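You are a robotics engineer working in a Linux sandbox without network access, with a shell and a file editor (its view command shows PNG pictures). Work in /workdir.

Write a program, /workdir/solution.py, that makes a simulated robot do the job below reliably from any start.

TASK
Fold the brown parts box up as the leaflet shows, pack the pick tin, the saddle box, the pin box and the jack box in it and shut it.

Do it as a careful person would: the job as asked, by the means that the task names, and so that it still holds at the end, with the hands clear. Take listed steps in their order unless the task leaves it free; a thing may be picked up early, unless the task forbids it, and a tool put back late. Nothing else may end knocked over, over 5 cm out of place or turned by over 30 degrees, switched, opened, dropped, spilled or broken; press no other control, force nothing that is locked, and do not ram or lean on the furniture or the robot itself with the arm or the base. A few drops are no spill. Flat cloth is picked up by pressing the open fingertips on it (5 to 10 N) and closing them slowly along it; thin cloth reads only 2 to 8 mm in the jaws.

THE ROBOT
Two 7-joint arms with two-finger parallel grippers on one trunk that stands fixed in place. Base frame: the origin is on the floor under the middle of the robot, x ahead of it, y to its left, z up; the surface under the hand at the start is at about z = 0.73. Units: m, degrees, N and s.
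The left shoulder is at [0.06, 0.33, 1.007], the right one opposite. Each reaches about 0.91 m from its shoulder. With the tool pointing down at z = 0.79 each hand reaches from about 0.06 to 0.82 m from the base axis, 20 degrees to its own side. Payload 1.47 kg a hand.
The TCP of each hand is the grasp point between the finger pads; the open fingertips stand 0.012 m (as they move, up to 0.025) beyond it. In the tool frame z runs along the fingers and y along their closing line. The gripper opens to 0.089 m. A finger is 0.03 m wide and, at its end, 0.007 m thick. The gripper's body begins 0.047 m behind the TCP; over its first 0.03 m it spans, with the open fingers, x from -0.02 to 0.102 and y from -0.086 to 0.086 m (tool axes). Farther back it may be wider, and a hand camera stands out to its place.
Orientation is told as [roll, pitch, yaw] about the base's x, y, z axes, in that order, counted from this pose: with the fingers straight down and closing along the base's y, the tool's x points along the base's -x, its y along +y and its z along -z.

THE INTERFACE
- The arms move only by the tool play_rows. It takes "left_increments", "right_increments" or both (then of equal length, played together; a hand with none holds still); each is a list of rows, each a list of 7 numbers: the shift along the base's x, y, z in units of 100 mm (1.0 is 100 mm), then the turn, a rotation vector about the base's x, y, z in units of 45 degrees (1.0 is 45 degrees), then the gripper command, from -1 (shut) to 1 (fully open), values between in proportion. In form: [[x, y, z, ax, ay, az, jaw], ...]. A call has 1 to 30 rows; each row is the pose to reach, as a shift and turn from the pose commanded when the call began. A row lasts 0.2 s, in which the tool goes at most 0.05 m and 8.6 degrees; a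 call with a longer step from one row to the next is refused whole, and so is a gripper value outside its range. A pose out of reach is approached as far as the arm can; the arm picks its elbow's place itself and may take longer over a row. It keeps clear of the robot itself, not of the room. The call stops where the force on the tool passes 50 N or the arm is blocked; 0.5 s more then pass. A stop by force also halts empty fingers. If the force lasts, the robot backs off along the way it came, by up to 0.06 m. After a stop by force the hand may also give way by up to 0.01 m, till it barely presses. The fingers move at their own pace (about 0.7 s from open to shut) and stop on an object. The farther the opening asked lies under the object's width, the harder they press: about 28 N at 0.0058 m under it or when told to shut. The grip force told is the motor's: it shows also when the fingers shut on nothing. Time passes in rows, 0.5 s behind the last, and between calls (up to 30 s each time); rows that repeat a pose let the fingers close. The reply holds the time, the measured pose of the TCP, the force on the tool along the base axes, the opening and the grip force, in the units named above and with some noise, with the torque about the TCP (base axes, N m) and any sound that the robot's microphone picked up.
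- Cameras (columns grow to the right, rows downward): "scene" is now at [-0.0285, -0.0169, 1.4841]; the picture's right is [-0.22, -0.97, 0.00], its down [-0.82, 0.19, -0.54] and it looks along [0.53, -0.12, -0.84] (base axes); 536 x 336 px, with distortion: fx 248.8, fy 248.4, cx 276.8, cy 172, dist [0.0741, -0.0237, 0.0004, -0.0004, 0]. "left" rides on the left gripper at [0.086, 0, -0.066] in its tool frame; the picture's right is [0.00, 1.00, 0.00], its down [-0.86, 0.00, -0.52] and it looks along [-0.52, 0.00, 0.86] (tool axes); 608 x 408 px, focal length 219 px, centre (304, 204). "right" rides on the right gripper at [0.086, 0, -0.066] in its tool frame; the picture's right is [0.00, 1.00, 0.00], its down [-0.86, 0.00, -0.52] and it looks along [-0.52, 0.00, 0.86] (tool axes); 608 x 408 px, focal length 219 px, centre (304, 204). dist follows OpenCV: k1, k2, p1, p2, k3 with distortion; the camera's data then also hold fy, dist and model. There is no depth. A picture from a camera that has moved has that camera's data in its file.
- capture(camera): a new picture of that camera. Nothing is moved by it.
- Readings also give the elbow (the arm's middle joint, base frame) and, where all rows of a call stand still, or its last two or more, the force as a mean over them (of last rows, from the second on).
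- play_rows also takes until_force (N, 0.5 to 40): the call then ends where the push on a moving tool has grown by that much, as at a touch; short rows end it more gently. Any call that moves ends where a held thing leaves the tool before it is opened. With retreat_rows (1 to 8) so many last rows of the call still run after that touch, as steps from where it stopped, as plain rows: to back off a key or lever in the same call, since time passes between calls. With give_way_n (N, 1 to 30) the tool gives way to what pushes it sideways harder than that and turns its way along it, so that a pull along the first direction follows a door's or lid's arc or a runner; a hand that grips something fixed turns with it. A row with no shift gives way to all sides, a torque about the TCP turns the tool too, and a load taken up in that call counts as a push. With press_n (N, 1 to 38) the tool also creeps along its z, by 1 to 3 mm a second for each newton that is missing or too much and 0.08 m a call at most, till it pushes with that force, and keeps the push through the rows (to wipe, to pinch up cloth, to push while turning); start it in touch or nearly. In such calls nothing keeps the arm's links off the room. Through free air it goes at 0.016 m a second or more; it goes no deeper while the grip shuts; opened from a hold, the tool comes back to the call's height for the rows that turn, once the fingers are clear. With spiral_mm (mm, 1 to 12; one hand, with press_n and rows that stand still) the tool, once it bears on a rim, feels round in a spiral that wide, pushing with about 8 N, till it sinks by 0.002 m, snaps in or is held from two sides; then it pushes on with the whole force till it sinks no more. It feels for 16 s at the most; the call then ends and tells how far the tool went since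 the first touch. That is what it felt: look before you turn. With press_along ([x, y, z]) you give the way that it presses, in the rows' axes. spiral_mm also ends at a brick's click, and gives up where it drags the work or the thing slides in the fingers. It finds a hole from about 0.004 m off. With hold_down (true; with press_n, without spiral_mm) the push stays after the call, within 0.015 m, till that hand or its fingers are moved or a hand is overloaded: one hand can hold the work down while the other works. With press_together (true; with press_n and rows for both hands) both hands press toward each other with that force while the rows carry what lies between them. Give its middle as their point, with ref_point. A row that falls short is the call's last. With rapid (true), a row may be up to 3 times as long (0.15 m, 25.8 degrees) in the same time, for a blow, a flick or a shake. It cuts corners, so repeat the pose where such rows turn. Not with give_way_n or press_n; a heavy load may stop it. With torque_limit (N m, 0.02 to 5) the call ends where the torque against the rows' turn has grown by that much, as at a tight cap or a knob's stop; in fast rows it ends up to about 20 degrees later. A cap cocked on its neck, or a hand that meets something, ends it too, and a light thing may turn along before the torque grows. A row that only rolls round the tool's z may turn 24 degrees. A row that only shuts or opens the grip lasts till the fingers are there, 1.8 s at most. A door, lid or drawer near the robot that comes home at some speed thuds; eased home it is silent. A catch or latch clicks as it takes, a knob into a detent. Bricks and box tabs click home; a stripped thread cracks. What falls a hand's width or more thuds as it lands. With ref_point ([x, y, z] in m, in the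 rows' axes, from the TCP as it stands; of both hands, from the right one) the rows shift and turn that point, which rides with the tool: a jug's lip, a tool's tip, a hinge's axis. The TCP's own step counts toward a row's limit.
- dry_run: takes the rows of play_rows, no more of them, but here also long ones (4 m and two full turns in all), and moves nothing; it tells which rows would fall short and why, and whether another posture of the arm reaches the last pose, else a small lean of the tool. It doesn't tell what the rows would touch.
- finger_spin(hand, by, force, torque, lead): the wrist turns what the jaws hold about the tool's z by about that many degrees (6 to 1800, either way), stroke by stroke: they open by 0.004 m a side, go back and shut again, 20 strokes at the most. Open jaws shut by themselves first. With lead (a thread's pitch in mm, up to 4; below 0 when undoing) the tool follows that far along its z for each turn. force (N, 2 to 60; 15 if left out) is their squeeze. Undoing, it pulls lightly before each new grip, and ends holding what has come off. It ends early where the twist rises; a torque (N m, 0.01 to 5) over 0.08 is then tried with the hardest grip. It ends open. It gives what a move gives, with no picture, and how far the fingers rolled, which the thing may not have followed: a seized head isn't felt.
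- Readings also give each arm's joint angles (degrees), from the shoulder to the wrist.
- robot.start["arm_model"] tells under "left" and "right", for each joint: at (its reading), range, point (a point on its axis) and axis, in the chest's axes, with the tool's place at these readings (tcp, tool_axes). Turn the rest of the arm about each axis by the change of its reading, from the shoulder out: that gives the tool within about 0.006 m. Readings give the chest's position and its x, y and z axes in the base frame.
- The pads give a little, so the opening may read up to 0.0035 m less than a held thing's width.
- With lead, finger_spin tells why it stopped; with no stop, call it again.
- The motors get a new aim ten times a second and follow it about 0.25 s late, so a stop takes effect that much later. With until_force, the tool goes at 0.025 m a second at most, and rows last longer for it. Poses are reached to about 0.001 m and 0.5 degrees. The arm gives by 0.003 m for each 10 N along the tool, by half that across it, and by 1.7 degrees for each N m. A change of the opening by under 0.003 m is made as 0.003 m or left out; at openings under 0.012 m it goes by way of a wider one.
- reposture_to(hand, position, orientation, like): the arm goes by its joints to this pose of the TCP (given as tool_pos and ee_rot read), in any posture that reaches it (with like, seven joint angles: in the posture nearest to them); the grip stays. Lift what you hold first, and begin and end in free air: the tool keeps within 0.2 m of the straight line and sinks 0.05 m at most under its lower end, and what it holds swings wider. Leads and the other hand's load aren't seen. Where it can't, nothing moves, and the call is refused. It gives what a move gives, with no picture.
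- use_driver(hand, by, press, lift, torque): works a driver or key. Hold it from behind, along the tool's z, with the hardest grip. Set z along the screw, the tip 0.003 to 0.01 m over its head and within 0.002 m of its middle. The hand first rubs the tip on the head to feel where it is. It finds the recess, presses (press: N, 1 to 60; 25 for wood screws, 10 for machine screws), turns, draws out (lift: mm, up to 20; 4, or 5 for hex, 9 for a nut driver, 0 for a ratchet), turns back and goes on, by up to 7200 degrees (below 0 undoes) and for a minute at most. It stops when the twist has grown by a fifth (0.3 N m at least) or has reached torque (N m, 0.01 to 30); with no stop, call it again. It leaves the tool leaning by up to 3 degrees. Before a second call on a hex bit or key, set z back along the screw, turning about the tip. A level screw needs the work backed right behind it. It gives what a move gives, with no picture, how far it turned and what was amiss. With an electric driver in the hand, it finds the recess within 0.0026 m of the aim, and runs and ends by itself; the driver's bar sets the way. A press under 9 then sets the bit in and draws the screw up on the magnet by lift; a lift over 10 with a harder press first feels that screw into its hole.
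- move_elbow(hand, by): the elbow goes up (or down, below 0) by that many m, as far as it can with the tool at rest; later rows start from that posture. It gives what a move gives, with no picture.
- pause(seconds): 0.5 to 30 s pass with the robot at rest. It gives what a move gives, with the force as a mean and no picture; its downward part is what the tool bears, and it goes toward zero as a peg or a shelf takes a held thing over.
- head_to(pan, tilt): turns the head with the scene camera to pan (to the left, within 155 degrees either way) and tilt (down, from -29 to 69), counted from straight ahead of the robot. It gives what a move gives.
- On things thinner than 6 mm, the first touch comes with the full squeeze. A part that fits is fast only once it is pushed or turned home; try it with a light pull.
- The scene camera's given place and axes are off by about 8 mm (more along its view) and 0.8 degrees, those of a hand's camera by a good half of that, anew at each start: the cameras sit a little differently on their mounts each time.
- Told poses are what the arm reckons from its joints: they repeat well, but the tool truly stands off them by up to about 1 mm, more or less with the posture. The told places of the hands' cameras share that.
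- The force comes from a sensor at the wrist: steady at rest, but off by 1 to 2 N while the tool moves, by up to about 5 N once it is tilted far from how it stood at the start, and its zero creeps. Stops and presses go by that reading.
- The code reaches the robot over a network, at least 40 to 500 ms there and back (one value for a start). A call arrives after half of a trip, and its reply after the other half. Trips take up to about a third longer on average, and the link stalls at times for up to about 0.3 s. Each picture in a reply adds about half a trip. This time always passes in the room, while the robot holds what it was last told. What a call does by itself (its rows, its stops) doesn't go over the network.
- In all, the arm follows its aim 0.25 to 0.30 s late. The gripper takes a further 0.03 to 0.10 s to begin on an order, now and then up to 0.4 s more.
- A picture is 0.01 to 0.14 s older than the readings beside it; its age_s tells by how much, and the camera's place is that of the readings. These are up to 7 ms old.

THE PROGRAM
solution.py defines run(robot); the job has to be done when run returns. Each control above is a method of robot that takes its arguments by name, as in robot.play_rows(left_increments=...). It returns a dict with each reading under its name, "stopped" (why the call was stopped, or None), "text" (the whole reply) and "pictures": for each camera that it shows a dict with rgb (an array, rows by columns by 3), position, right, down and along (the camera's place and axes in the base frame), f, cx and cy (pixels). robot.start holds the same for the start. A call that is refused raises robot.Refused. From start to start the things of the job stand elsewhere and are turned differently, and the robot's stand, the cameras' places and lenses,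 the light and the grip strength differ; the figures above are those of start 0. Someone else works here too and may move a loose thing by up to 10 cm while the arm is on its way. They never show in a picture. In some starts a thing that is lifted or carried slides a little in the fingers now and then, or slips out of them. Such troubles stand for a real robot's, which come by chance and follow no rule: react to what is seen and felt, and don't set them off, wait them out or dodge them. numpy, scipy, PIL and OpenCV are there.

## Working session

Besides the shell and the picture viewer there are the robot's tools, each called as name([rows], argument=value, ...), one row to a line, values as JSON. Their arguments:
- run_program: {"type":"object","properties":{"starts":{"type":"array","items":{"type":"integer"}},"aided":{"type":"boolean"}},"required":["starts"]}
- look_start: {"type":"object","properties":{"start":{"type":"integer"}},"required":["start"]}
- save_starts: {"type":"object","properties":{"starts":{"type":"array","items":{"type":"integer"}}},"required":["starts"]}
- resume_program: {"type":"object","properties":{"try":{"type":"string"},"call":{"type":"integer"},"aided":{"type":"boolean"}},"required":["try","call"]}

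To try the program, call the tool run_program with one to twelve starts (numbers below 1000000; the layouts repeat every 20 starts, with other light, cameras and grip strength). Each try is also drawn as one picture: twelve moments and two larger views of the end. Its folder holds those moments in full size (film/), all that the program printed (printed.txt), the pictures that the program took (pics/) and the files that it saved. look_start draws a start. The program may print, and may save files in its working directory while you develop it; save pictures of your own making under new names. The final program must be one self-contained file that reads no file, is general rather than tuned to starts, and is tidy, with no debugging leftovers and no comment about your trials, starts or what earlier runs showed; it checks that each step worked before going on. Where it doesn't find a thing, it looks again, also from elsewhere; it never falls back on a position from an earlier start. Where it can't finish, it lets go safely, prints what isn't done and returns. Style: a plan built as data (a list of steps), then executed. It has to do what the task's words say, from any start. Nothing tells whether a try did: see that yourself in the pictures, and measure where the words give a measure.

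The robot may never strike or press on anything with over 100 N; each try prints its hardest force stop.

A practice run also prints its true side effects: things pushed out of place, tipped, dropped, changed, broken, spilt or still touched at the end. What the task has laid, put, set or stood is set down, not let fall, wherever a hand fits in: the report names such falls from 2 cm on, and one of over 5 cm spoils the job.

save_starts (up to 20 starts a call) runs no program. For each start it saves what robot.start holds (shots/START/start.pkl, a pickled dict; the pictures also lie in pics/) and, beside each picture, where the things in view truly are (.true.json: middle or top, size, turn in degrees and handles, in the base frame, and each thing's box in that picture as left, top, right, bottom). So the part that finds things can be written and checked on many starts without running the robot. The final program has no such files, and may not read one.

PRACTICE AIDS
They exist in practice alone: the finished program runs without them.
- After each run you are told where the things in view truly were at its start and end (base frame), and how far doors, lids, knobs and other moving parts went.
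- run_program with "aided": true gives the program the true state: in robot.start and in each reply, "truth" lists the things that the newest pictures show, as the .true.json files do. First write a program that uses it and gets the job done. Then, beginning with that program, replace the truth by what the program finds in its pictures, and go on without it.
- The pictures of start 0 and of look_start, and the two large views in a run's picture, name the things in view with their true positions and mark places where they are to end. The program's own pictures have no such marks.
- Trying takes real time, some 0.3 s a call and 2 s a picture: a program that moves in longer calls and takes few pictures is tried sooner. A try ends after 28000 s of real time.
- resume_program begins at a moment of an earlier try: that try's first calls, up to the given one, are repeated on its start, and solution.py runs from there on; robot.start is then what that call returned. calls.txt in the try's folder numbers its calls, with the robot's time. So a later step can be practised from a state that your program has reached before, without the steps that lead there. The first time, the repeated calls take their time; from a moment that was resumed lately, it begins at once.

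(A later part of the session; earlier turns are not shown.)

```bash
cd /workdir && cat src/head.py src/motion.py; cat src/log.py
```

```text
"""Folds the parts box as its leaflet shows, packs the four parts and shuts the lid.

The job is the list PLAN at the end of this file. Each step has a test, made on what the cameras and the
fingers report, and is repeated until that test holds. Points in the base frame are in m; points in a Frame
or at a Hinge are in mm; angles are in degrees.
"""
import re
from collections import namedtuple
from functools import cached_property
from itertools import product

import cv2
import numpy as np
from scipy.spatial.transform import Rotation as Rot

MM = 1e-3
TABLE = 0.73
LEFT, RIGHT = "left", "right"
HANDS = (LEFT, RIGHT)
SIGN = {LEFT: 1, RIGHT: -1}
OTHER = {LEFT: RIGHT, RIGHT: LEFT}
UP = np.array([0.0, 0.0, 1.0])
DOWN = np.diag([-1.0, 1.0, -1.0])
FULL = 0.0889

# Length, width and height of each part, and its place in the box.
PARTS = {"pick tin": (56, 38, 16), "saddle box": (58, 34, 17), "pin box": (52, 36, 16), "jack box": (54, 40, 18)}
SLOTS = {"pick tin": (37, -22), "saddle box": (-36, 28), "pin box": (38, 28), "jack box": (-38, -22)}


class Trouble(Exception):
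    """Something did not go as planned; the step is begun again after a new look."""


# ---------------------------------------------------------------- geometry

def rot(axis, angle):
    return Rot.from_euler(axis, angle, degrees=True).as_matrix()


def unit(angle):
    return np.array([np.cos(np.radians(angle)), np.sin(np.radians(angle))])


def bearing(vector):
    return np.degrees(np.arctan2(vector[1], vector[0]))


def wrap(angle, period=360):
    return (angle + period / 2) % period - period / 2


def tool(yaw, lean=0, toward=0):
    """Axes of a tool that points down, is turned by yaw and leans its body toward a bearing."""
    return rot("z", toward) @ rot("y", lean) @ rot("z", yaw - toward) @ DOWN


def tip_length(gap):
    """How far the fingers' ends stand beyond the TCP at this opening."""
    return np.sqrt(0.055 ** 2 - (0.03547 - (FULL - gap) / 2) ** 2) - 0.03004


class Pose:
    """A hand's pose: the point between the fingers' ends, the tool's axes and the opening."""

    def __init__(self, tip, axes, gap):
        self.tip, self.axes, self.gap = np.array(tip, float), np.array(axes, float), float(gap)

    @property
    def tcp(self):
        return self.tip - self.axes[:, 2] * tip_length(self.gap)

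    def shifted(self, by):
        return Pose(self.tip + by, self.axes, self.gap)

    def backed(self, mm):
        return self.shifted(-mm * MM * self.axes[:, 2])

    def opened(self, mm):
        return Pose(self.tip, self.axes, min(mm * MM, FULL))

    def swung(self, point, axis, angle):
        turn = Rot.from_rotvec(np.radians(angle) * np.asarray(axis)).as_matrix()
        return Pose(point + turn @ (self.tip - point), turn @ self.axes, self.gap)

    def toward(self, other, part):
        turn = Rot.from_rotvec(part * Rot.from_matrix(other.axes @ self.axes.T).as_rotvec()).as_matrix()
        return Pose(self.tip + part * (other.tip - self.tip), turn @ self.axes, self.gap + part * (other.gap - self.gap))


class Frame:
    """A place and a turn on the table."""

    def __init__(self, x, y, yaw):
        self.origin, self.yaw, self.axes = np.array([x, y, TABLE]), yaw, rot("z", yaw)

    def point(self, x, y, z=0):
        return self.origin + self.axes @ np.array([x, y, z]) * MM

    def local(self, point):
        return (point - self.origin) @ self.axes / MM

    def pose(self, x, y, z, axes, gap=0):
        return Pose(self.point(x, y, z), self.axes @ axes, min(gap * MM, FULL))

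    def distance(self, other):
        return np.linalg.norm(self.origin - other.origin) / MM


class Hinge:
    """A crease as one hand works on it: d runs outward from the crease, z up from the table.

    The fingers close across the crease, and the hand leans outward.
    """

    def __init__(self, frame, at, outward, hand, flipped=False):
        self.origin, self.hand, self.sign = frame.point(*at), hand, SIGN[hand] * (-1 if flipped else 1)
        self.out = frame.axes @ np.r_[unit(outward), 0]

    def centred(self, d, z, lean, gap=0):
        """The pose with the middle between the fingers' ends at (d, z)."""
        cos, sin = unit(lean)
        along, across = -(sin * self.out + cos * UP), self.sign * (sin * UP - cos * self.out)
        return Pose(self.origin + (d * self.out + z * UP) * MM, np.c_[np.cross(across, along), across, along], gap * MM)

    def pose(self, d, z, lean, gap):
        """The pose with the outer finger's end at (d, z)."""
        cos, sin = unit(lean)
        return self.centred(d - cos * gap / 2, z + sin * gap / 2, lean, gap)

    def spanning(self, inner, outer):
        """The pose with the two fingers' ends at these points."""
        span = np.subtract(inner, outer)
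        return self.pose(*outer, 180 - bearing(span) % 360, np.hypot(*span))

    def under(self, angle, radius, lean, gap=24):
        """The outer finger bears the panel, raised to this angle, from below."""
        return self.pose(*(radius * unit(angle) + 1.5 * unit(angle - 90) + (0, 1.5)), lean, gap)

    def astride(self, angle, gap, radius=22):
        """The fingers lie along both faces of the panel, raised to this angle."""
        return self.centred(*(radius * unit(angle) + (0, 1.5)), 90 - angle, gap)

    def outer_finger(self, pose):
        """(d, z) of the outer finger's end in this pose."""
        end = (pose.tip - self.sign * pose.axes[:, 1] * pose.gap / 2 - self.origin) / MM
        return np.array([end @ self.out, end[2]])


# ---------------------------------------------------------------- the arms

class Chain:
    """One arm's kinematics, in the base frame."""

    def __init__(self, model, chest, chest_axes):
        self.zero, self.limits = np.radians(model["at"]), np.radians(model["range"])
        self.points = chest + np.array(model["point"]) @ chest_axes
        self.spin = np.array(model["axis"]) @ chest_axes
        self.spin /= np.linalg.norm(self.spin, axis=1)[:, None]
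        self.tcp = chest + np.array(model["tcp"]) @ chest_axes
        self.axes = Rot.from_matrix((np.array(model["tool_axes"]) @ chest_axes).T).as_matrix()
        self.shoulder = self.points[0]

    def forward(self, q):
        turns = Rot.from_rotvec(self.spin * (q - self.zero)[:, None]).as_matrix()
        r, t, points, spins = np.eye(3), np.zeros(3), [], []
        for turn, point, spin in zip(turns, self.points, self.spin):
            points.append(r @ point + t)
            spins.append(r @ spin)
            r, t = r @ turn, t + r @ (point - turn @ point)
        return r @ self.tcp + t, r @ self.axes, np.array(points), np.array(spins)

    def solve(self, pose, q, rest):
        """Joint angles near q that reach the pose, drawn toward the rest posture; None if there are none."""
        weight = np.array([0.3, 0.3, 1.0, 0.0, 0.3, 0.1, 0.02])
        for step in range(60):
            tcp, axes, points, spins = self.forward(q)
            error = np.r_[pose.tcp - tcp, 0.3 * Rot.from_matrix(pose.axes @ axes.T).as_rotvec()]
            if step > 20 and np.linalg.norm(error) < 5e-4:
                return q
            jacobian = np.vstack([np.cross(spins, tcp - points).T, 0.3 * spins.T])
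            inverse = jacobian.T @ np.linalg.inv(jacobian @ jacobian.T + 1e-4 * np.eye(6))
            change = inverse @ error + (step < 20) * 0.5 * (np.eye(7) - inverse @ jacobian) @ (weight * (rest - q))
            change *= min(1.0, 0.4 / (np.abs(change).max() + 1e-9))
            q = np.clip(q + change, self.limits[:, 0] + 0.1, self.limits[:, 1] - 0.1)
        return None

    def posture(self, pose):
        """Joint angles with the elbow up, the forearm unrolled and the last joint near its middle, or None."""
        wrist = pose.tcp - 0.25 * pose.axes[:, 2] - self.shoulder
        rest = np.radians([bearing(wrist) * self.spin[0, 2], 15, 0, 115, 0, 60, 0])
        found = [self.solve(pose, np.r_[rest[:6], roll], rest) for roll in (0, 2, -2)]
        found = [q for q in found if q is not None]
        weight = np.array([0.3, 0.3, 1, 0, 0.5, 0.1, 0.1])
        return np.degrees(min(found, key=lambda q: weight @ (q - rest) ** 2)) if found else None

    def ease(self, pose):
        """How far (degrees) the posture for a pose is from a stretched or folded elbow and from a straight wrist."""
        q = self.posture(pose)
        return -90 if q is None else min(q[3] - 30, 176 - q[3], q[5] + 10)

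    def reaches(self, pose):
        """Whether the pose is reached with the elbow still bent and room left in the last joint."""
        q = self.posture(pose)
        return q is not None and q[3] > 50 and abs(q[6]) < 155


class Arms:
    """Moves the hands through poses and keeps track of what they were last told."""

    def __init__(self, robot):
        self.robot, self.last, self.clicks = robot, robot.start, 0
        chest, chest_axes = np.array(self.last["chest position"]), np.array(self.last["chest axes"])
        self.chain = {h: Chain(self.last["arm_model"][h], chest, chest_axes) for h in HANDS}
        self.aim = {h: self.measured(h) for h in HANDS}

    def measured(self, hand, gap=None):
        axes = Rot.from_euler("xyz", self.last[hand + "_ee_rot"], degrees=True).as_matrix() @ DOWN
        gap = np.clip(self.last[hand + "_opening"], 0, FULL) if gap is None else gap
        return Pose(np.array(self.last[hand + "_tool_pos"]) + axes[:, 2] * tip_length(gap), axes, gap)

    def force(self, hand):
        return np.array(self.last[hand + "_ft_force"])

    def opening(self, hand):
        return self.last[hand + "_opening"] / MM

    def note(self, reply):
        self.last = reply
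        self.clicks += "".join(re.findall(r"heard:.*", reply["text"])).count("click")

    def pause(self, seconds):
        self.note(self.robot.pause(seconds=seconds))

    def settle(self, *hands):
        """Takes the measured poses as the aims, as the robot does after a stop."""
        for hand in hands:
            self.aim[hand] = self.measured(hand, self.aim[hand].gap)

    def rows(self, hand, poses):
        base = self.aim[hand]
        return [np.r_[(p.tcp - base.tcp) * 10, Rot.from_matrix(p.axes @ base.axes.T).as_rotvec(degrees=True) / 45,
                      np.clip(2 * p.gap / FULL - 1, -1, 1)].tolist() for p in poses]

    def play(self, poses, carrying=False, **options):
        """Plays one pose a row. Card that slides off a fingertip is no loss unless the hand is carrying it."""
        still = {h: self.aim[h] for h in HANDS if h not in poses}
        while len(next(iter(poses.values()))):
            part, poses = {h: p[:30] for h, p in poses.items()}, {h: p[30:] for h, p in poses.items()}
            self.note(self.robot.play_rows(**{h + "_increments": self.rows(h, p) for h, p in part.items()}, **options))
            self.aim.update({h: p[-1] for h, p in part.items()})
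            why = self.last["stopped"] or next((key for key in self.last if "out of reach" in key), None)
            if why or options:
                self.settle(*(HANDS if self.last["stopped"] else part))
            if why and (carrying or options or "left the tool" not in why):
                raise Trouble(why)
            if why:
                row = int(re.search(r"row (\d+)", why).group(1))
                rest = {h: p[min(row, len(p) - 1):] + poses[h] for h, p in part.items()}
                rest.update({h: [pose] * len(next(iter(rest.values()))) for h, pose in still.items()})
                lead = self.between({h: [self.aim[h], p[0]] for h, p in rest.items()}, 0.1, 30)
                poses = {h: lead[h] + p[1:] for h, p in rest.items()}

    @staticmethod
    def between(ways, speed, turn):
        """Rows along the hands' waypoints, within a speed (m/s) and a rate of turn (degrees/s)."""
        poses = {h: [] for h in ways}
        for i in range(len(next(iter(ways.values()))) - 1):
            seconds = max(max(np.linalg.norm(b.tcp - a.tcp) / speed, np.linalg.norm(b.tip - a.tip) / speed,
                              np.degrees(Rot.from_matrix(b.axes @ a.axes.T).magnitude()) / turn, abs(b.gap - a.gap) / 0.1)
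                          for a, b in (w[i:i + 2] for w in ways.values()))
            count = int(np.ceil(seconds / 0.2 - 1e-6))
            for h, w in ways.items():
                poses[h] += [w[i].toward(w[i + 1], (k + 1) / count) for k in range(count)]
        return {h: p or [ways[h][-1]] for h, p in poses.items()}

    def move(self, ways, speed=0.2, turn=40, wait=0, rest=0, **options):
        """Moves each hand through its pose or list of poses, with still rows before (wait) and after (rest)."""
        ways = {h: w if isinstance(w, list) else [w] for h, w in ways.items()}
        poses = self.between({h: [self.aim[h]] + w for h, w in ways.items()}, speed, turn)
        self.play({h: [self.aim[h]] * wait + p + [p[-1]] * rest for h, p in poses.items()}, **options)

    def lower(self, hand, height):
        """Goes straight down to a height, or until the hand or its load touches something."""
        pose = self.aim[hand]
        poses = self.between({hand: [pose, pose.shifted((height - pose.tip[2]) * UP)]}, 0.025, 40)[hand][:30]
        self.note(self.robot.play_rows(**{hand + "_increments": self.rows(hand, poses)}, until_force=6))
        self.settle(*(HANDS if self.last["stopped"] else [hand]))

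    def press(self, hand, touch, newtons):
        """Aims so far beyond the pose of first touch that the hand bears straight down with this force, and stays so."""
        free = self.force(hand)
        self.move({hand: [touch, touch.shifted(-0.008 * UP)]}, speed=0.03, rest=2)
        for _ in range(4):
            excess = self.force(hand) - free - newtons * UP
            if np.abs(excess).max() < 2.5:
                break
            self.move({hand: self.aim[hand].shifted(excess / (2000, 2000, 2400))}, rest=1)

    @staticmethod
    def turn_of(hand, axes):
        """The tool's turn about the vertical, counted within the range that this arm's wrist has."""
        _, _, z, w = Rot.from_matrix(axes @ DOWN).as_quat()
        middle = 130 * SIGN[hand]
        return middle + wrap(np.degrees(2 * np.arctan2(z, w)) - middle)

    def way(self, hand, pose, height):
        """Waypoints up to a height (mm), across with the wrist turning the way that it can, and down to the pose."""
        high = [Pose([*p.tip[:2], max(p.tip[2], TABLE + height * MM)], p.axes, p.gap) for p in (self.aim[hand], pose)]
        turns = [self.turn_of(hand, p.axes) for p in high]
        leans = [Pose(p.tip, p.axes @ DOWN @ rot("z", -t), p.gap) for p, t in zip(high, turns)]
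        way = []
        for part in np.linspace(0, 1, 5):
            p = leans[0].toward(leans[1], part)
            way.append(Pose(p.tip, p.axes @ rot("z", np.interp(part, (0, 1), turns)) @ DOWN, p.gap))
        return way + [high[1].toward(pose, 0.85), pose]

    def go(self, poses, height=100, **options):
        self.move({h: self.way(h, p, height) for h, p in poses.items()}, speed=0.22, turn=42, **options)

    def could_go(self, hand, poses):
        """Whether the robot expects to reach each of these poses in turn, from where the hand is now."""
        rows = self.rows(hand, self.way(hand, poses[0], 100) + poses[1:])
        return "fall short" not in self.robot.dry_run(**{hand + "_increments": rows})["text"]

    def straighten(self, hand, pose):
        """Brings the arm by its joints to the pose, in its usual posture, unless it stands so already."""
        like = self.chain[hand].posture(pose)
        if like is None or np.abs(like - self.last[hand + "_joint angles"]).max() < 12:
            return
        tcp = Pose(pose.tip, pose.axes, self.aim[hand].gap).tcp
        angles = Rot.from_matrix(pose.axes @ DOWN).as_euler("xyz", degrees=True)
        try:
            self.note(self.robot.reposture_to(hand=hand, position=tcp.tolist(), orientation=angles.tolist(), like=like.tolist()))
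        except self.robot.Refused:
            return
        self.settle(hand)



# ================================================================ development only
import pickle, time
np.set_printoptions(precision=1, suppress=True, linewidth=200)
SH={'left side':'LS','right side':'RS','left front ear':'LFE','right front ear':'RFE','left back ear':'LBE','right back ear':'RBE','front wall':'FW','wall top':'WT','inner wall':'IW','back wall':'BW','lid':'LID','left lid wing':'LW','right lid wing':'RW','lid flap':'FL','tray':'TR'}
LOG=open('log.txt','w'); REC=[]; KNOWN={}; ST={'n':0,'t':0,'step':'','job':None}
def log(*a): print(*a,file=LOG,flush=True)
class Logged:
    def __init__(s,robot): s.r=robot; s.start=robot.start; s.Refused=robot.Refused
    def __getattr__(s,n):
        def call(**k):
            r=getattr(s.r,n)(**k); ST['n']+=1
            if n=='dry_run': return r
            ST['t']=r.get('time_s',ST['t']); ST['reply']=r
            T=things(r); ch={k:T[k]['now'] for k in SH if k in T and abs(T[k]['now']-KNOWN.get(k,0))>1.5}; KNOWN.update({k:T[k]['now'] for k in SH if k in T})
            if n not in ('capture','dry_run'):
                import inspect
                where='/'.join(f'{f.function}' for f in inspect.stack()[1:7][::-1] if f.function not in ('play','move','carry_out','run','_co','carry'))
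                log(f"#{ST['n']} {r.get('time_s')} {where} {[a for a in k if 'incr' not in a] or ''} {r.get('stopped') or ''} "+' '.join(f"\n     {h[0]} q={np.round(r[h+'_joint angles']).astype(int).tolist()} p={np.round(np.array(r[h+'_tool_pos'])*1e3,1).tolist()} f={r[h+'_ft_force']} o={r[h+'_opening']*1e3:.1f}" for h in HANDS if h+'_increments' in k or k.get('hand')==h or n=='pause' or 'press_n' in k or 'limit' in str(r.get('stopped')))+' '+str({a:v for a,v in r.items() if not any(w in a for w in ('left_','right_','time_s','chest','head','text','pictures','truth','stopped','joints allow'))} or ''))
            if 'heard' in r.get('text',''): log('     HEARD',re.findall(r'heard:.*',r['text']),n)
            if ch: log('     T '+' '.join(f'{SH[k]}={v:.0f}' for k,v in ch.items()),[round(c*1e3) for c in T['brown parts box']['centre']]+[T['brown parts box']['yaw'],T['brown parts box']['tilt']] if 'brown parts box' in T else '')
            return r
        return call
def things(r):
    t=r.get('truth') or []
    return {x['name'].replace('brown parts box ',''):x for x in (t['things'] if isinstance(t,dict) else t) if x['name'].startswith('brown parts') or x['name'] in PARTS}
_view=Eyes.view
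def view(self,camera):
    v=_view(self,camera); v.truth=things(ST['reply']); v.call=ST['n']; return v
Eyes.view=view
def true_box(views,old):
    T={}
    for v in views: T.update(v.truth)
    if 'brown parts box' not in T: return None
    b=T['brown parts box']; ang=dict(old.angles) if old else {}; ang.update(KNOWN)
    ang.update({k:T[k]['now'] for k in SH if k in T}); ang['tray']=b['tilt']
    flat={'left side':(-86.5,0),'right side':(86.5,0),'back wall':(0,69.1),'front wall':(0,-69.1)}
    lid={'back wall':(0,69.1),'lid':(0,118),'left lid wing':(-82,182),'right lid wing':(82,182),'lid flap':(0,246)}
    P=lid if b['tilt']>10 else {**flat,**lid} if abs(ang.get('back wall',0))+abs(ang.get('lid',0))<3 else flat
    pts=[(v,T[k]['pivot'][:2]) for k,v in P.items() if k in T]+([((0,0),b['centre'][:2])] if b['tilt']<=10 else [])
    if not pts: pts=[((0,69.1-69.1*unit(b['tilt'])[0]),b['centre'][:2])]
    a=np.array([p[0] for p in pts])*MM; c=np.array([p[1] for p in pts]); am,cm=a.mean(0),c.mean(0); H=(a-am).T@(c-cm); yaw=b['yaw']
    if len(pts)>2: yaw+=np.clip(wrap(np.degrees(np.arctan2(H[0,1]-H[1,0],H[0,0]+H[1,1]))-yaw),-.5,.5)
    return Box(*(cm-rot('z',yaw)[:2,:2]@am),yaw,ang)
def true_part(views,name):
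    for v in views:
        if name in v.truth:
            t=v.truth[name]
            if t['tilt']>10: log('TILTED',t)
            return Part(*t['centre'][:2],t['yaw'],PARTS[name])
def record(kind,views,**more):
    REC.append(dict(kind=kind,step=ST['step'],calls=[(v.call,v.camera) for v in views],truth=[v.truth for v in views],**more)); pickle.dump(REC,open('rec.pkl','wb'))
def plain(b): return b and (b.origin[0],b.origin[1],b.yaw,dict(b.angles))
SEEN={}
def state(b):
    now={SH[k]:round(v) for k,v in b.angles.items() if k in SH and abs(v-SEEN.get(SH[k],0))>2.5}; SEEN.update(now)
    return f"({b.origin[0]*1e3:.0f},{b.origin[1]*1e3:.0f},{b.yaw:.0f}) "+' '.join(f'{k}={v}' for k,v in now.items())
_fb,_fp,_cal,_mv,_fit,_search=Eyes.find_box,Eyes.find_part,Eyes.calibrate,Eyes.moved,Eyes.fit,Eyes.search
def fit(self,*a,**k):
    r=_fit(self,*a,**k); ST['share']=r[0]; return r
def search(*a):
    ST['searched']=True; return _search(*a)
def versus(b,t):
    if t is None: return ''
    e=(b.origin-t.origin)[:2]*1e3
    return f" | err {e[0]:.1f},{e[1]:.1f},{wrap(b.yaw-t.yaw):.1f} "+' '.join(f'{SH[k]}={t[k]:.0f}{b[k]-t[k]:+.0f}' for k in SH if abs(b[k]-t[k])>(4.5 if 'ear' not in k and k not in ROLL[1:] else 22))
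def find_box(self,views,old,bent=()):
    ST['searched']=False; b=_fb(self,views,old,bent); t=true_box(views,None); record('box',views,old=plain(old),true=plain(t),bent=bent,got=plain(b))
    log('LOOK',ST['step'],'|',b and state(b)+f" s{ST['share']:.2f}"+' SEARCH'*ST['searched']+versus(b,t)); return b
def find_part(self,views,name,mat=None):
    p=_fp(self,views,name,mat); t=true_part(views,name); record('part',views,name=name,got=p and (*p.origin[:2],p.yaw))
    e=p and t and np.r_[(p.origin-t.origin)[:2]*1e3,wrap(p.yaw-t.yaw,180)]
    if p is None or len(views)==1 or t and (np.linalg.norm(e[:2])>8 or abs(e[2])>10): log('PART',name,len(views),p and np.r_[p.origin[:2]*1e3,p.yaw],'err',e,'true',t and t.origin[:2]*1e3)
    return p
def calibrate(self,views,box):
    t=true_box(views,None); record('cal',views,true=plain(t),old=plain(box)); b=_cal(self,views,box); log('CAL',f"s{ST['share']:.2f}",versus(b,t)); return b
def moved(before,now,box):
    m=_mv(before,now,box); record('moved',[before,now],moved=m,box=plain(box))
    if m: log('MOVED',now.camera)
    return m
Eyes.find_box,Eyes.find_part,Eyes.calibrate,Eyes.moved,Eyes.fit,Eyes.search=find_box,find_part,calibrate,staticmethod(moved),fit,staticmethod(search)
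_co=Job.carry_out
def carry(self,step):
    ST['step']=step.name; ST['job']=self; log(f"== {step.name} (after call {ST['n']})")
    pickle.dump(dict(box=plain(self.box),mat=self.mat and self.mat.__dict__,clicks=self.arms.clicks,bends=self.wing_bends,call=ST['n'],eyes={k:v for k,v in self.eyes.__dict__.items() if k!='robot'}),open(f'step{PLAN.index(step):02d}.pkl','wb'))
    ok=_co(self,step)
    if step is PLAN[0] and ok: log(f'mat {self.mat.near:.3f} {self.mat.far:.3f}')
    return ok
Job.carry_out=carry
_run=run
def run(robot):
    robot=Logged(robot)
    if RESUME:
        d=pickle.load(open(f'/workdir/runs/{RESUME[0]}/step{RESUME[1]:02d}.pkl','rb')); job=Job(robot); ST['n']=d['call']
        job.box=Box(*d['box']); job.mat=Mat.__new__(Mat); job.mat.__dict__.update(d['mat']); job.arms.clicks=d.get('clicks',0); job.wing_bends=d['bends']; job.eyes.__dict__.update(d['eyes']); job.look()
        for step in PLAN[RESUME[1]:STOP]:
            if not job.carry_out(step): print('FAILED',step.name); break
    else:
        if STOP: del PLAN[STOP:]
        _run(robot)
    print('sim',round(ST['t']),'calls',ST['n'])
```

```bash
cd /workdir && cat src/vision.py
```

```text
# ---------------------------------------------------------------- the things

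def mirrored(half):
    return half + [(-x, y) for x, y in half[::-1]]


def paired(name, parent, at, outward, outline):
    """A panel on the blank's right and its mirror image on the left."""
    return {f"{side} {name}": Panel(parent.format(side), (sign * at[0], at[1]), 90 + sign * (outward - 90), [(sign * x, y) for x, y in outline])
            for side, sign in (("left", -1), ("right", 1))}


# The flat blank. Each panel hangs on its parent by a crease through a point, and lies outward from it toward a bearing.
Panel = namedtuple("Panel", "parent at outward outline")
PANELS = {
    "tray": Panel(None, (0, 69.1), -90, mirrored([(88, 69.6), (88, -69.6)])),
    **paired("side", "tray", (86.5, 0), 0, [(85.8, 66), (135.6, 66), (135.6, -66), (85.8, -66)]),
    **paired("back ear", "{} side", (0, 65.6), 90, [(89, 64.5), (89, 121.9), (124.3, 121.9), (133.8, 102), (133.8, 64.5)]),
    **paired("front ear", "{} side", (0, -65.6), -90, [(89, -64.5), (89, -125.9), (124.3, -125.9), (133.8, -105.5), (133.8, -64.5)]),
    "front wall": Panel("tray", (0, -69.1), -90, mirrored([(87.8, -69), (87.8, -119)])),
    "wall top": Panel("front wall", (0, -118.1), -90, mirrored([(85, -118), (85, -126)])),
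    "inner wall": Panel("wall top", (0, -125), -90, mirrored([(84, -123.5), (81.3, -172.6), (66, -172.6), (64, -175.5), (32, -175.5), (30, -172.6)])),
    "back wall": Panel("tray", (0, 69.1), 90, mirrored([(86.5, 68.5), (86.5, 118)])),
    "lid": Panel("back wall", (0, 118), 90, mirrored([(83.2, 118), (83.2, 247.5)])),
    **paired("lid wing", "lid", (82, 0), 0, [(82, 124.5), (94, 128.8), (106, 139), (115.5, 153.3), (123.3, 171), (123.3, 223.5), (82, 240)]),
    "lid flap": Panel("lid", (0, 246), 90, mirrored([(77.7, 246), (65.8, 287)])),
}
NAMES = list(PANELS)
SIDES = {-1: "left side", 1: "right side"}
WINGS = {-1: "left lid wing", 1: "right lid wing"}
EARS = {(-1, 1): "left back ear", (1, 1): "right back ear", (-1, -1): "left front ear", (1, -1): "right front ear"}
ROLL = ("front wall", "wall top", "inner wall")
SPINE = ("tray", "back wall", "lid")
SHUT = {"tray": 0, "back wall": 89, "lid": 91, "lid flap": 88}

# The angles that each crease, or run of creases, may stand at.
CHOICES = {
    **{(name,): [(a,) for a in range(0, 111, 10)] for name in (*SIDES.values(), *WINGS.values(), "lid flap")},
    **{(name,): [(a,) for a in range(-20, 111, 10)] for name in EARS.values()},
    ROLL: [(a, b, 0) for a in range(0, 61, 10) for b in range(0, 91, 15)] + [(70, 80, 10), (70, 80, 50), (90, 80, 100)],
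    SPINE: [(tipped * a, a, b) for a in range(0, 61, 6) for tipped in (0, 1) for b in (0, 10)]
    + [(0, a, b) for a in (45, 60, 75, 90) for b in range(15, 91, 15)],
    tuple(SHUT): [tuple(SHUT.values())],
}


def normalised(vectors):
    return vectors / (np.linalg.norm(vectors, axis=-1, keepdims=True) + 1e-9)


def rim_of(outline, step):
    """Points at about even steps round an outline, and the outward direction at each."""
    corners, points, normals = np.array(outline, float), [], []
    sense = np.sign(cv2.contourArea(corners.astype(np.float32), True))
    for a, b in zip(corners, np.roll(corners, -1, axis=0)):
        length = np.linalg.norm(b - a)
        count = round(length / step)
        points += [a + (b - a) * (k + 0.5) / count for k in range(count)]
        normals += [sense * np.array([b[1] - a[1], a[0] - b[0]]) / length] * count
    return np.array(points), np.array(normals)


class Blank:
    """The blank's panels as masks with one cell a mm, and as points on their faces and rims."""

    CORNER = np.array([-150, -190])

    def __init__(self):
        self.masks = [cv2.fillPoly(np.zeros((500, 300), np.uint8), [np.int32((panel.outline - self.CORNER - 0.5) * 16)], 1, shift=4) > 0
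                      for panel in PANELS.values()]
        rims = [rim_of(panel.outline, 7) for panel in PANELS.values()]
        self.rim_panel = np.concatenate([np.full(len(points), index) for index, (points, _) in enumerate(rims)])
        self.rim, self.outward = (np.pad(np.concatenate(part), ((0, 0), (0, 1))) for part in zip(*rims))
        self.face_panel, rows, columns = np.nonzero(np.array(self.masks)[:, 6::12, 6::12])
        self.face = np.pad(np.c_[columns, rows] * 12 + 6 + self.CORNER, ((0, 0), (0, 1)))

    def covers(self, panel, x, y):
        return self.masks[panel][np.clip(y - self.CORNER[1], 0, 499).astype(int), np.clip(x - self.CORNER[0], 0, 299).astype(int)]


BLANK = Blank()


class Box(Frame):
    """The parts box: the place of its floor, the angle of each crease, and how far the tray is tipped back."""

    def __init__(self, x, y, yaw, angles):
        super().__init__(x, y, yaw)
        self.angles = dict(angles)

    def __getitem__(self, name):
        return self.angles.get(name, 0.0)

    @property
    def tipped(self):
        return self["tray"] > 20

    def bent(self, angles):
        return Box(*self.origin[:2], self.yaw, {**self.angles, **angles})

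    def outline(self):
        """Corner points that span the box, in its own frame."""
        front = -75 if self["front wall"] > 60 else -175
        return np.array([(x * s, y, 0) for s in (-1, 1) for x, y in ((83, front), (125, max(front, -125)), (123, 222), (70, 287))])

    @cached_property
    def frames(self):
        """For each panel, the turn and the shift that take the middle of its card from the flat blank to its place."""
        frames = {None: (self.axes, self.point(0, 0, 1.5))}
        for name, panel in PANELS.items():
            turn = cv2.Rodrigues(np.radians(self[name]) * np.r_[unit(panel.outward - 90), 0])[0]
            (axes, shift), at = frames[panel.parent], np.r_[panel.at, 0] * MM
            frames[name] = axes @ turn, shift + axes @ (at - turn @ at)
        return tuple(np.array(part) for part in zip(*(frames[name] for name in NAMES)))

    def placed(self, panels, points):
        turns, shifts = self.frames
        return np.einsum("nij,nj->ni", turns[panels], points * MM) + shifts[panels]

    def hit(self, eye, rays):
        """The panel that each ray from the eye meets first, or -1."""
        panels, depths = np.full(len(rays), -1), np.full(len(rays), np.inf)
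        for index, (turn, shift) in enumerate(zip(*self.frames)):
            start, (x, y, z) = (eye - shift) @ turn / MM, turn.T @ rays.T
            far = (np.array([[1.3], [-1.3]]) - start[2]) / np.where(z == 0, 1e-9, z)
            met = BLANK.covers(index, start[0] + far * x, start[1] + far * y).any(axis=0) & (far[0] > 0) & (far[0] < depths)
            panels[met], depths[met] = index, far[0, met]
        return panels

    def contour(self, view):
        """The rim points that outline the box in a view: their panels, places in the blank, pixels and outward directions."""
        panels, rim = BLANK.rim_panel, BLANK.rim
        middle, inner, along = (view.project(self.placed(panels, p)) for p in (rim, rim - BLANK.outward, rim + np.cross(BLANK.outward, UP)))
        normals = normalised((along - middle)[:, ::-1] * (1, -1))
        normals *= np.sign(np.sum(normals * (middle - inner), axis=1, keepdims=True))
        face = np.sign(np.sum(normals * (view.project(self.placed(panels, rim + UP)) - middle), axis=1))
        rim = rim + 1.5 * face[:, None] * UP
        pixels = view.project(self.placed(panels, rim))
        met = self.hit(view.position, view.rays(np.concatenate([pixels + normals * k for k in (-1, 1.5, 4)]))).reshape(3, -1)
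        free = (met[0] >= 0) & (met[1] < 0) & (met[2] < 0) & view.shows(pixels, 5)
        return panels[free], rim[free], pixels[free], normals[free]


class Part(Frame):
    def __init__(self, x, y, yaw, size):
        super().__init__(x, y, yaw)
        self.size = size

    def placed(self, points):
        return self.origin + points @ self.axes.T * MM

    def contour(self, view):
        """The points that outline the part in a view, and the outward direction in the picture at each."""
        corners = np.array(list(product((-0.5, 0.5), (-0.5, 0.5), (0, 1)))) * self.size
        pixels = view.project(self.placed(corners))
        hull = cv2.convexHull(pixels.astype(np.float32), returnPoints=False)[:, 0]
        rim, normals = [], []
        for a, b in zip(hull, np.roll(hull, -1)):
            parts = np.linspace(0.17, 0.83, int(np.linalg.norm(corners[b] - corners[a]) // 7))
            rim += [corners[a] + part * (corners[b] - corners[a]) for part in parts]
            normals += [normalised((pixels[b] - pixels[a])[::-1] * (1, -1))] * len(parts)
        return self.placed(np.array(rim)), np.array(normals)


# ---------------------------------------------------------------- the cameras

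class View:
    """One picture, with its camera's place as corrected by the mount: a shift (mm) and a turn in the camera's axes."""

    def __init__(self, camera, picture, mount):
        self.camera, self.mount = camera, mount
        self.told = np.array(picture["position"], float), np.array([picture["right"], picture["down"], picture["along"]], float)
        self.focal = np.array([picture["f"], picture.get("fy") or picture["f"]])
        self.centre = np.array([picture["cx"], picture["cy"]]) - 0.5
        self.dist = picture.get("dist")
        self.rgb = np.asarray(picture["rgb"], np.float32)
        smooth = np.log(cv2.GaussianBlur(self.rgb, (0, 0), 0.8) + 2)
        tint = smooth[..., [0, 2]] - smooth[..., [1]]
        greenish = (tint[..., 0] < -0.12) & (tint[..., 1] < 0.02) & (smooth[..., 1] > 4)
        self.tint = tint - np.median(tint[greenish], axis=0)
        self.light = smooth[..., 1] - np.median(smooth[..., 1][greenish])
        self.mat = (np.linalg.norm(self.tint, axis=2) < 0.11) & (self.light > -1)
        red, blue = self.tint[..., 0], self.tint[..., 1]
        self.card = (red > 0.25) & (red < 0.75) & (red - blue > 0.36) & (blue < -0.04) & (self.light > -1.5)
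        self.plain = (red - blue < 0.26) & (self.light > -1.1)

    def coloured(self, name):
        """The pixels that have this part's colour."""
        red, blue, light = self.tint[..., 0], self.tint[..., 1], self.light
        return {"jack box": (red + 0.45 * blue > 0.48) & (light > -2),
                "saddle box": (blue - 0.3 * red > 0.24) & (red < 0.15) & (light > -1.5),
                "pick tin": (red < -0.12 + 0.35 * np.minimum(light, 0)) & (blue < 0) & (light > -1.5),
                "pin box": (np.hypot(red - 0.27, blue - 0.06) < 0.12) & (light > -0.6)}[name]

    @property
    def position(self):
        return self.told[0] + self.mount[:3] * MM @ self.told[1]

    @property
    def axes(self):
        return cv2.Rodrigues(np.radians(self.mount[3:]))[0] @ self.told[1]

    def distorted(self, points):
        if self.dist is None:
            return points
        (k1, k2, p1, p2, k3), x, y = self.dist, points[..., 0], points[..., 1]
        r2 = np.minimum(x * x + y * y, 2.5)
        scale = 1 + r2 * (k1 + r2 * (k2 + r2 * k3))
        return np.stack([x * scale + 2 * p1 * x * y + p2 * (r2 + 2 * x * x), y * scale + p1 * (r2 + 2 * y * y) + 2 * p2 * x * y], -1)

    def project(self, points):
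        local = (points - self.position) @ self.axes.T
        return self.distorted(local[..., :2] / np.maximum(local[..., 2:], 1e-3)) * self.focal + self.centre

    def rays(self, pixels):
        seen = points = np.clip((pixels - self.centre) / self.focal, -2, 2)
        for _ in range(4):
            points = points + seen - self.distorted(points)
        return np.c_[points, np.ones(len(points))] @ self.axes

    def ground(self, rays):
        """Where these rays meet the table's plane."""
        return self.position + rays * (self.position[2] - TABLE) / np.maximum(-rays[:, 2:], 1e-3)

    def scale(self, point):
        """Pixels to a mm at this point."""
        return self.focal[0] * MM / ((point - self.position) @ self.axes[2])

    def shows(self, pixels, margin=0):
        return np.all((pixels >= margin) & (pixels < np.array(self.rgb.shape[1::-1]) - 1 - margin), axis=-1)

    @staticmethod
    def sample(image, pixels):
        flat = np.clip(pixels, -1e4, 1e4).astype(np.float32)
        return cv2.remap(image.astype(np.float32), flat[..., 0], flat[..., 1], cv2.INTER_LINEAR)

    def edges(self, mask, pixels, normals, reach):
        """How far along each normal, within reach (pixels), the masked thing ends, and whether it clearly does so."""
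        steps, rows = np.arange(-reach - 4, reach + 4.1, 0.5), np.arange(len(pixels))[:, None]
        lines = pixels[:, None] + steps[:, None] * normals[:, None]
        drop = cv2.filter2D(self.sample(mask, lines), -1, np.array([[1] * 6 + [0] + [-1] * 6]) / 6)[:, 8:-8]
        best = np.argmax(drop - 0.03 * np.abs(steps[8:-8]), axis=1)[:, None]
        sideways = normals[:, None, ::-1] * (1, -1)
        colours = np.mean([self.sample(self.rgb, lines[rows, best + np.arange(17)] + k * sideways) for k in (-1, 0, 1)], axis=0)
        inside, outside = colours[:, :3].mean(axis=1) + 1, colours[:, -3:].mean(axis=1) + 1
        hue = normalised(normalised(outside) - normalised(inside))
        rises = np.diff(np.einsum("nkc,nc->nk", colours, hue), axis=1).clip(0)
        offsets = steps[8 + best[:, 0]] + rises ** 2 @ np.arange(-3.75, 4, 0.5) / (np.sum(rises ** 2, axis=1) + 1e-9)
        return offsets, (drop[rows, best][:, 0] > 0.6) & (np.sum((outside - inside) * hue, axis=1) > 8)


class Mat:
    """The free part of the green mat: its near edge, its far end at the leaflet, and the room round each place."""

    STEP, X, Y = 0.005, np.arange(0.1, 1.0, 0.005), np.arange(-0.7, 0.6, 0.005)

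    def __init__(self, views, box, parts):
        grid = np.stack(np.meshgrid(self.X, self.Y, [TABLE], indexing="ij"), -1)[:, :, 0]
        mat = np.any([v.sample(v.mat, v.project(grid)) > 0.5 for v in views], axis=0)
        mat = cv2.morphologyEx(mat.astype(np.uint8), cv2.MORPH_OPEN, np.ones((5, 5), np.uint8)) > 0
        middle = np.abs(self.Y + 0.2) < 0.2
        self.near = self.X[np.argmax(mat[:, middle].mean(axis=1) > 0.3)]
        local = box.local(grid)
        free = mat | (grid[..., 0] < self.near + 0.02) | ((np.abs(local[..., 0]) < 150) & (np.abs(local[..., 1] - 56) < 245))
        for part in parts:
            free |= np.linalg.norm(grid[..., :2] - part.origin[:2] - (0.007, 0), axis=2) < 0.055
        taken = cv2.morphologyEx((~free).astype(np.uint8), cv2.MORPH_OPEN, np.ones((9, 9), np.uint8))
        self.distances = cv2.distanceTransform(1 - taken, cv2.DIST_L2, 5) * self.STEP
        ahead = taken[:, np.abs(self.Y - 0.02) < 0.2].any(axis=1) & (self.X > self.near + 0.3)
        self.far = self.X[np.argmax(ahead)] if ahead.any() else self.X[-1]

    def room(self, points):
        """The distance (m) from each point to the nearest thing that stands on or beside the mat."""
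        cells = np.round((points[..., :2] - (self.X[0], self.Y[0])) / self.STEP).astype(int).clip(0, np.array(self.distances.shape) - 1)
        return self.distances[cells[..., 0], cells[..., 1]]
< truncated lines 277-440 >
...0, 0), 0.8) for view in views]
        for step, count, turns, filling in ((2.0, 10, range(0, 180, 6), 0.4), (0.7, 5, range(-6, 7), 0)):
            shifts, found = np.array(list(product(*[range(-count, count + 1)] * 2, [0]))) * step * MM, []
            for turn in turns:
                trial, total = Part(*part.origin[:2], part.yaw + turn, part.size), 0
                for view, mask in zip(views, masks):
                    points, normals = trial.contour(view)
                    pixels, reach = view.project(points + shifts[:, None]), max(1, 1.3 * step * view.scale(place))
                    inner, outer = (view.sample(view.rgb, pixels + k * normals) for k in (-reach, reach))
                    contrast = np.linalg.norm(inner - outer, axis=2) / (np.linalg.norm(inner + outer, axis=2) + 40)
                    spilt = np.maximum(*(view.sample(mask, pixels + k * normals) for k in (reach + 1.5, reach + 4)))
                    worth = contrast / (contrast + 0.06) * (1 - spilt) + filling * view.sample(mask, pixels - (reach + 0.5) * normals)
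                    total += np.mean(worth * view.shows(pixels, 3), axis=1) / len(views)
                found.append((total.max(), Part(*(trial.origin + shifts[total.argmax()])[:2], trial.yaw, part.size)))
            share, part = max(found, key=lambda f: f[0])
        return share, Part(*part.origin[:2], part.yaw, PARTS[name])

    def find_part(self, views, name, mat=None):
        """A part by its colour, with mat or card round it, and by its outline; None if it is not in sight."""
        step = 0.003
        grid = np.stack(np.meshgrid(np.arange(0.15, 0.9, step), np.arange(-0.66, 0.48, step), [TABLE + 0.014], indexing="ij"), -1)[:, :, 0]
        radius = np.hypot(*np.mgrid[-18:19, -18:19]) * step / MM
        middle, ring = (zone / zone.sum() for zone in (radius < 20, (radius > 44) & (radius < 54)))
        spots, ruled_out = [], mat.room(grid) < 0.012 if mat else False
        for view in views:
            pixels = view.project(grid)
            coloured, green, card = (view.sample(mask, pixels) for mask in (view.coloured(name), view.mat, view.card))
            whole = cv2.erode(view.shows(pixels).astype(np.uint8), (radius < 38).astype(np.uint8))
            spots.append(cv2.filter2D(coloured, -1, middle - 2 * ring).clip(0) * whole * (cv2.filter2D(green + card, -1, ring) > 0.35))
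            ruled_out |= cv2.filter2D(green, -1, middle) > 0.95
        total, found = sum(spots) * ~ruled_out, []
        for _ in range(2):
            at = np.unravel_index(total.argmax(), total.shape)
            seeing = [view for view, spot in zip(views, spots) if spot[at] > 0.2]
            if seeing and total[at]:
                contrast, part = self.fit_part(seeing, name, grid[at])
                if contrast > 0.35:
                    found.append((contrast * total[at], part))
            total = total * (np.linalg.norm(grid - grid[at], axis=2) > 0.06)
        return max(found, key=lambda f: f[0])[1] if found else None

    @staticmethod
    def moved(before, now, box):
        """Whether card has given way to mat between two pictures of the box from one place."""
        bared = cv2.morphologyEx((before.card & now.mat).astype(np.uint8), cv2.MORPH_OPEN, np.ones((2, 2), np.uint8))
        return bared.sum() / now.scale(box.origin) ** 2 > 550
```

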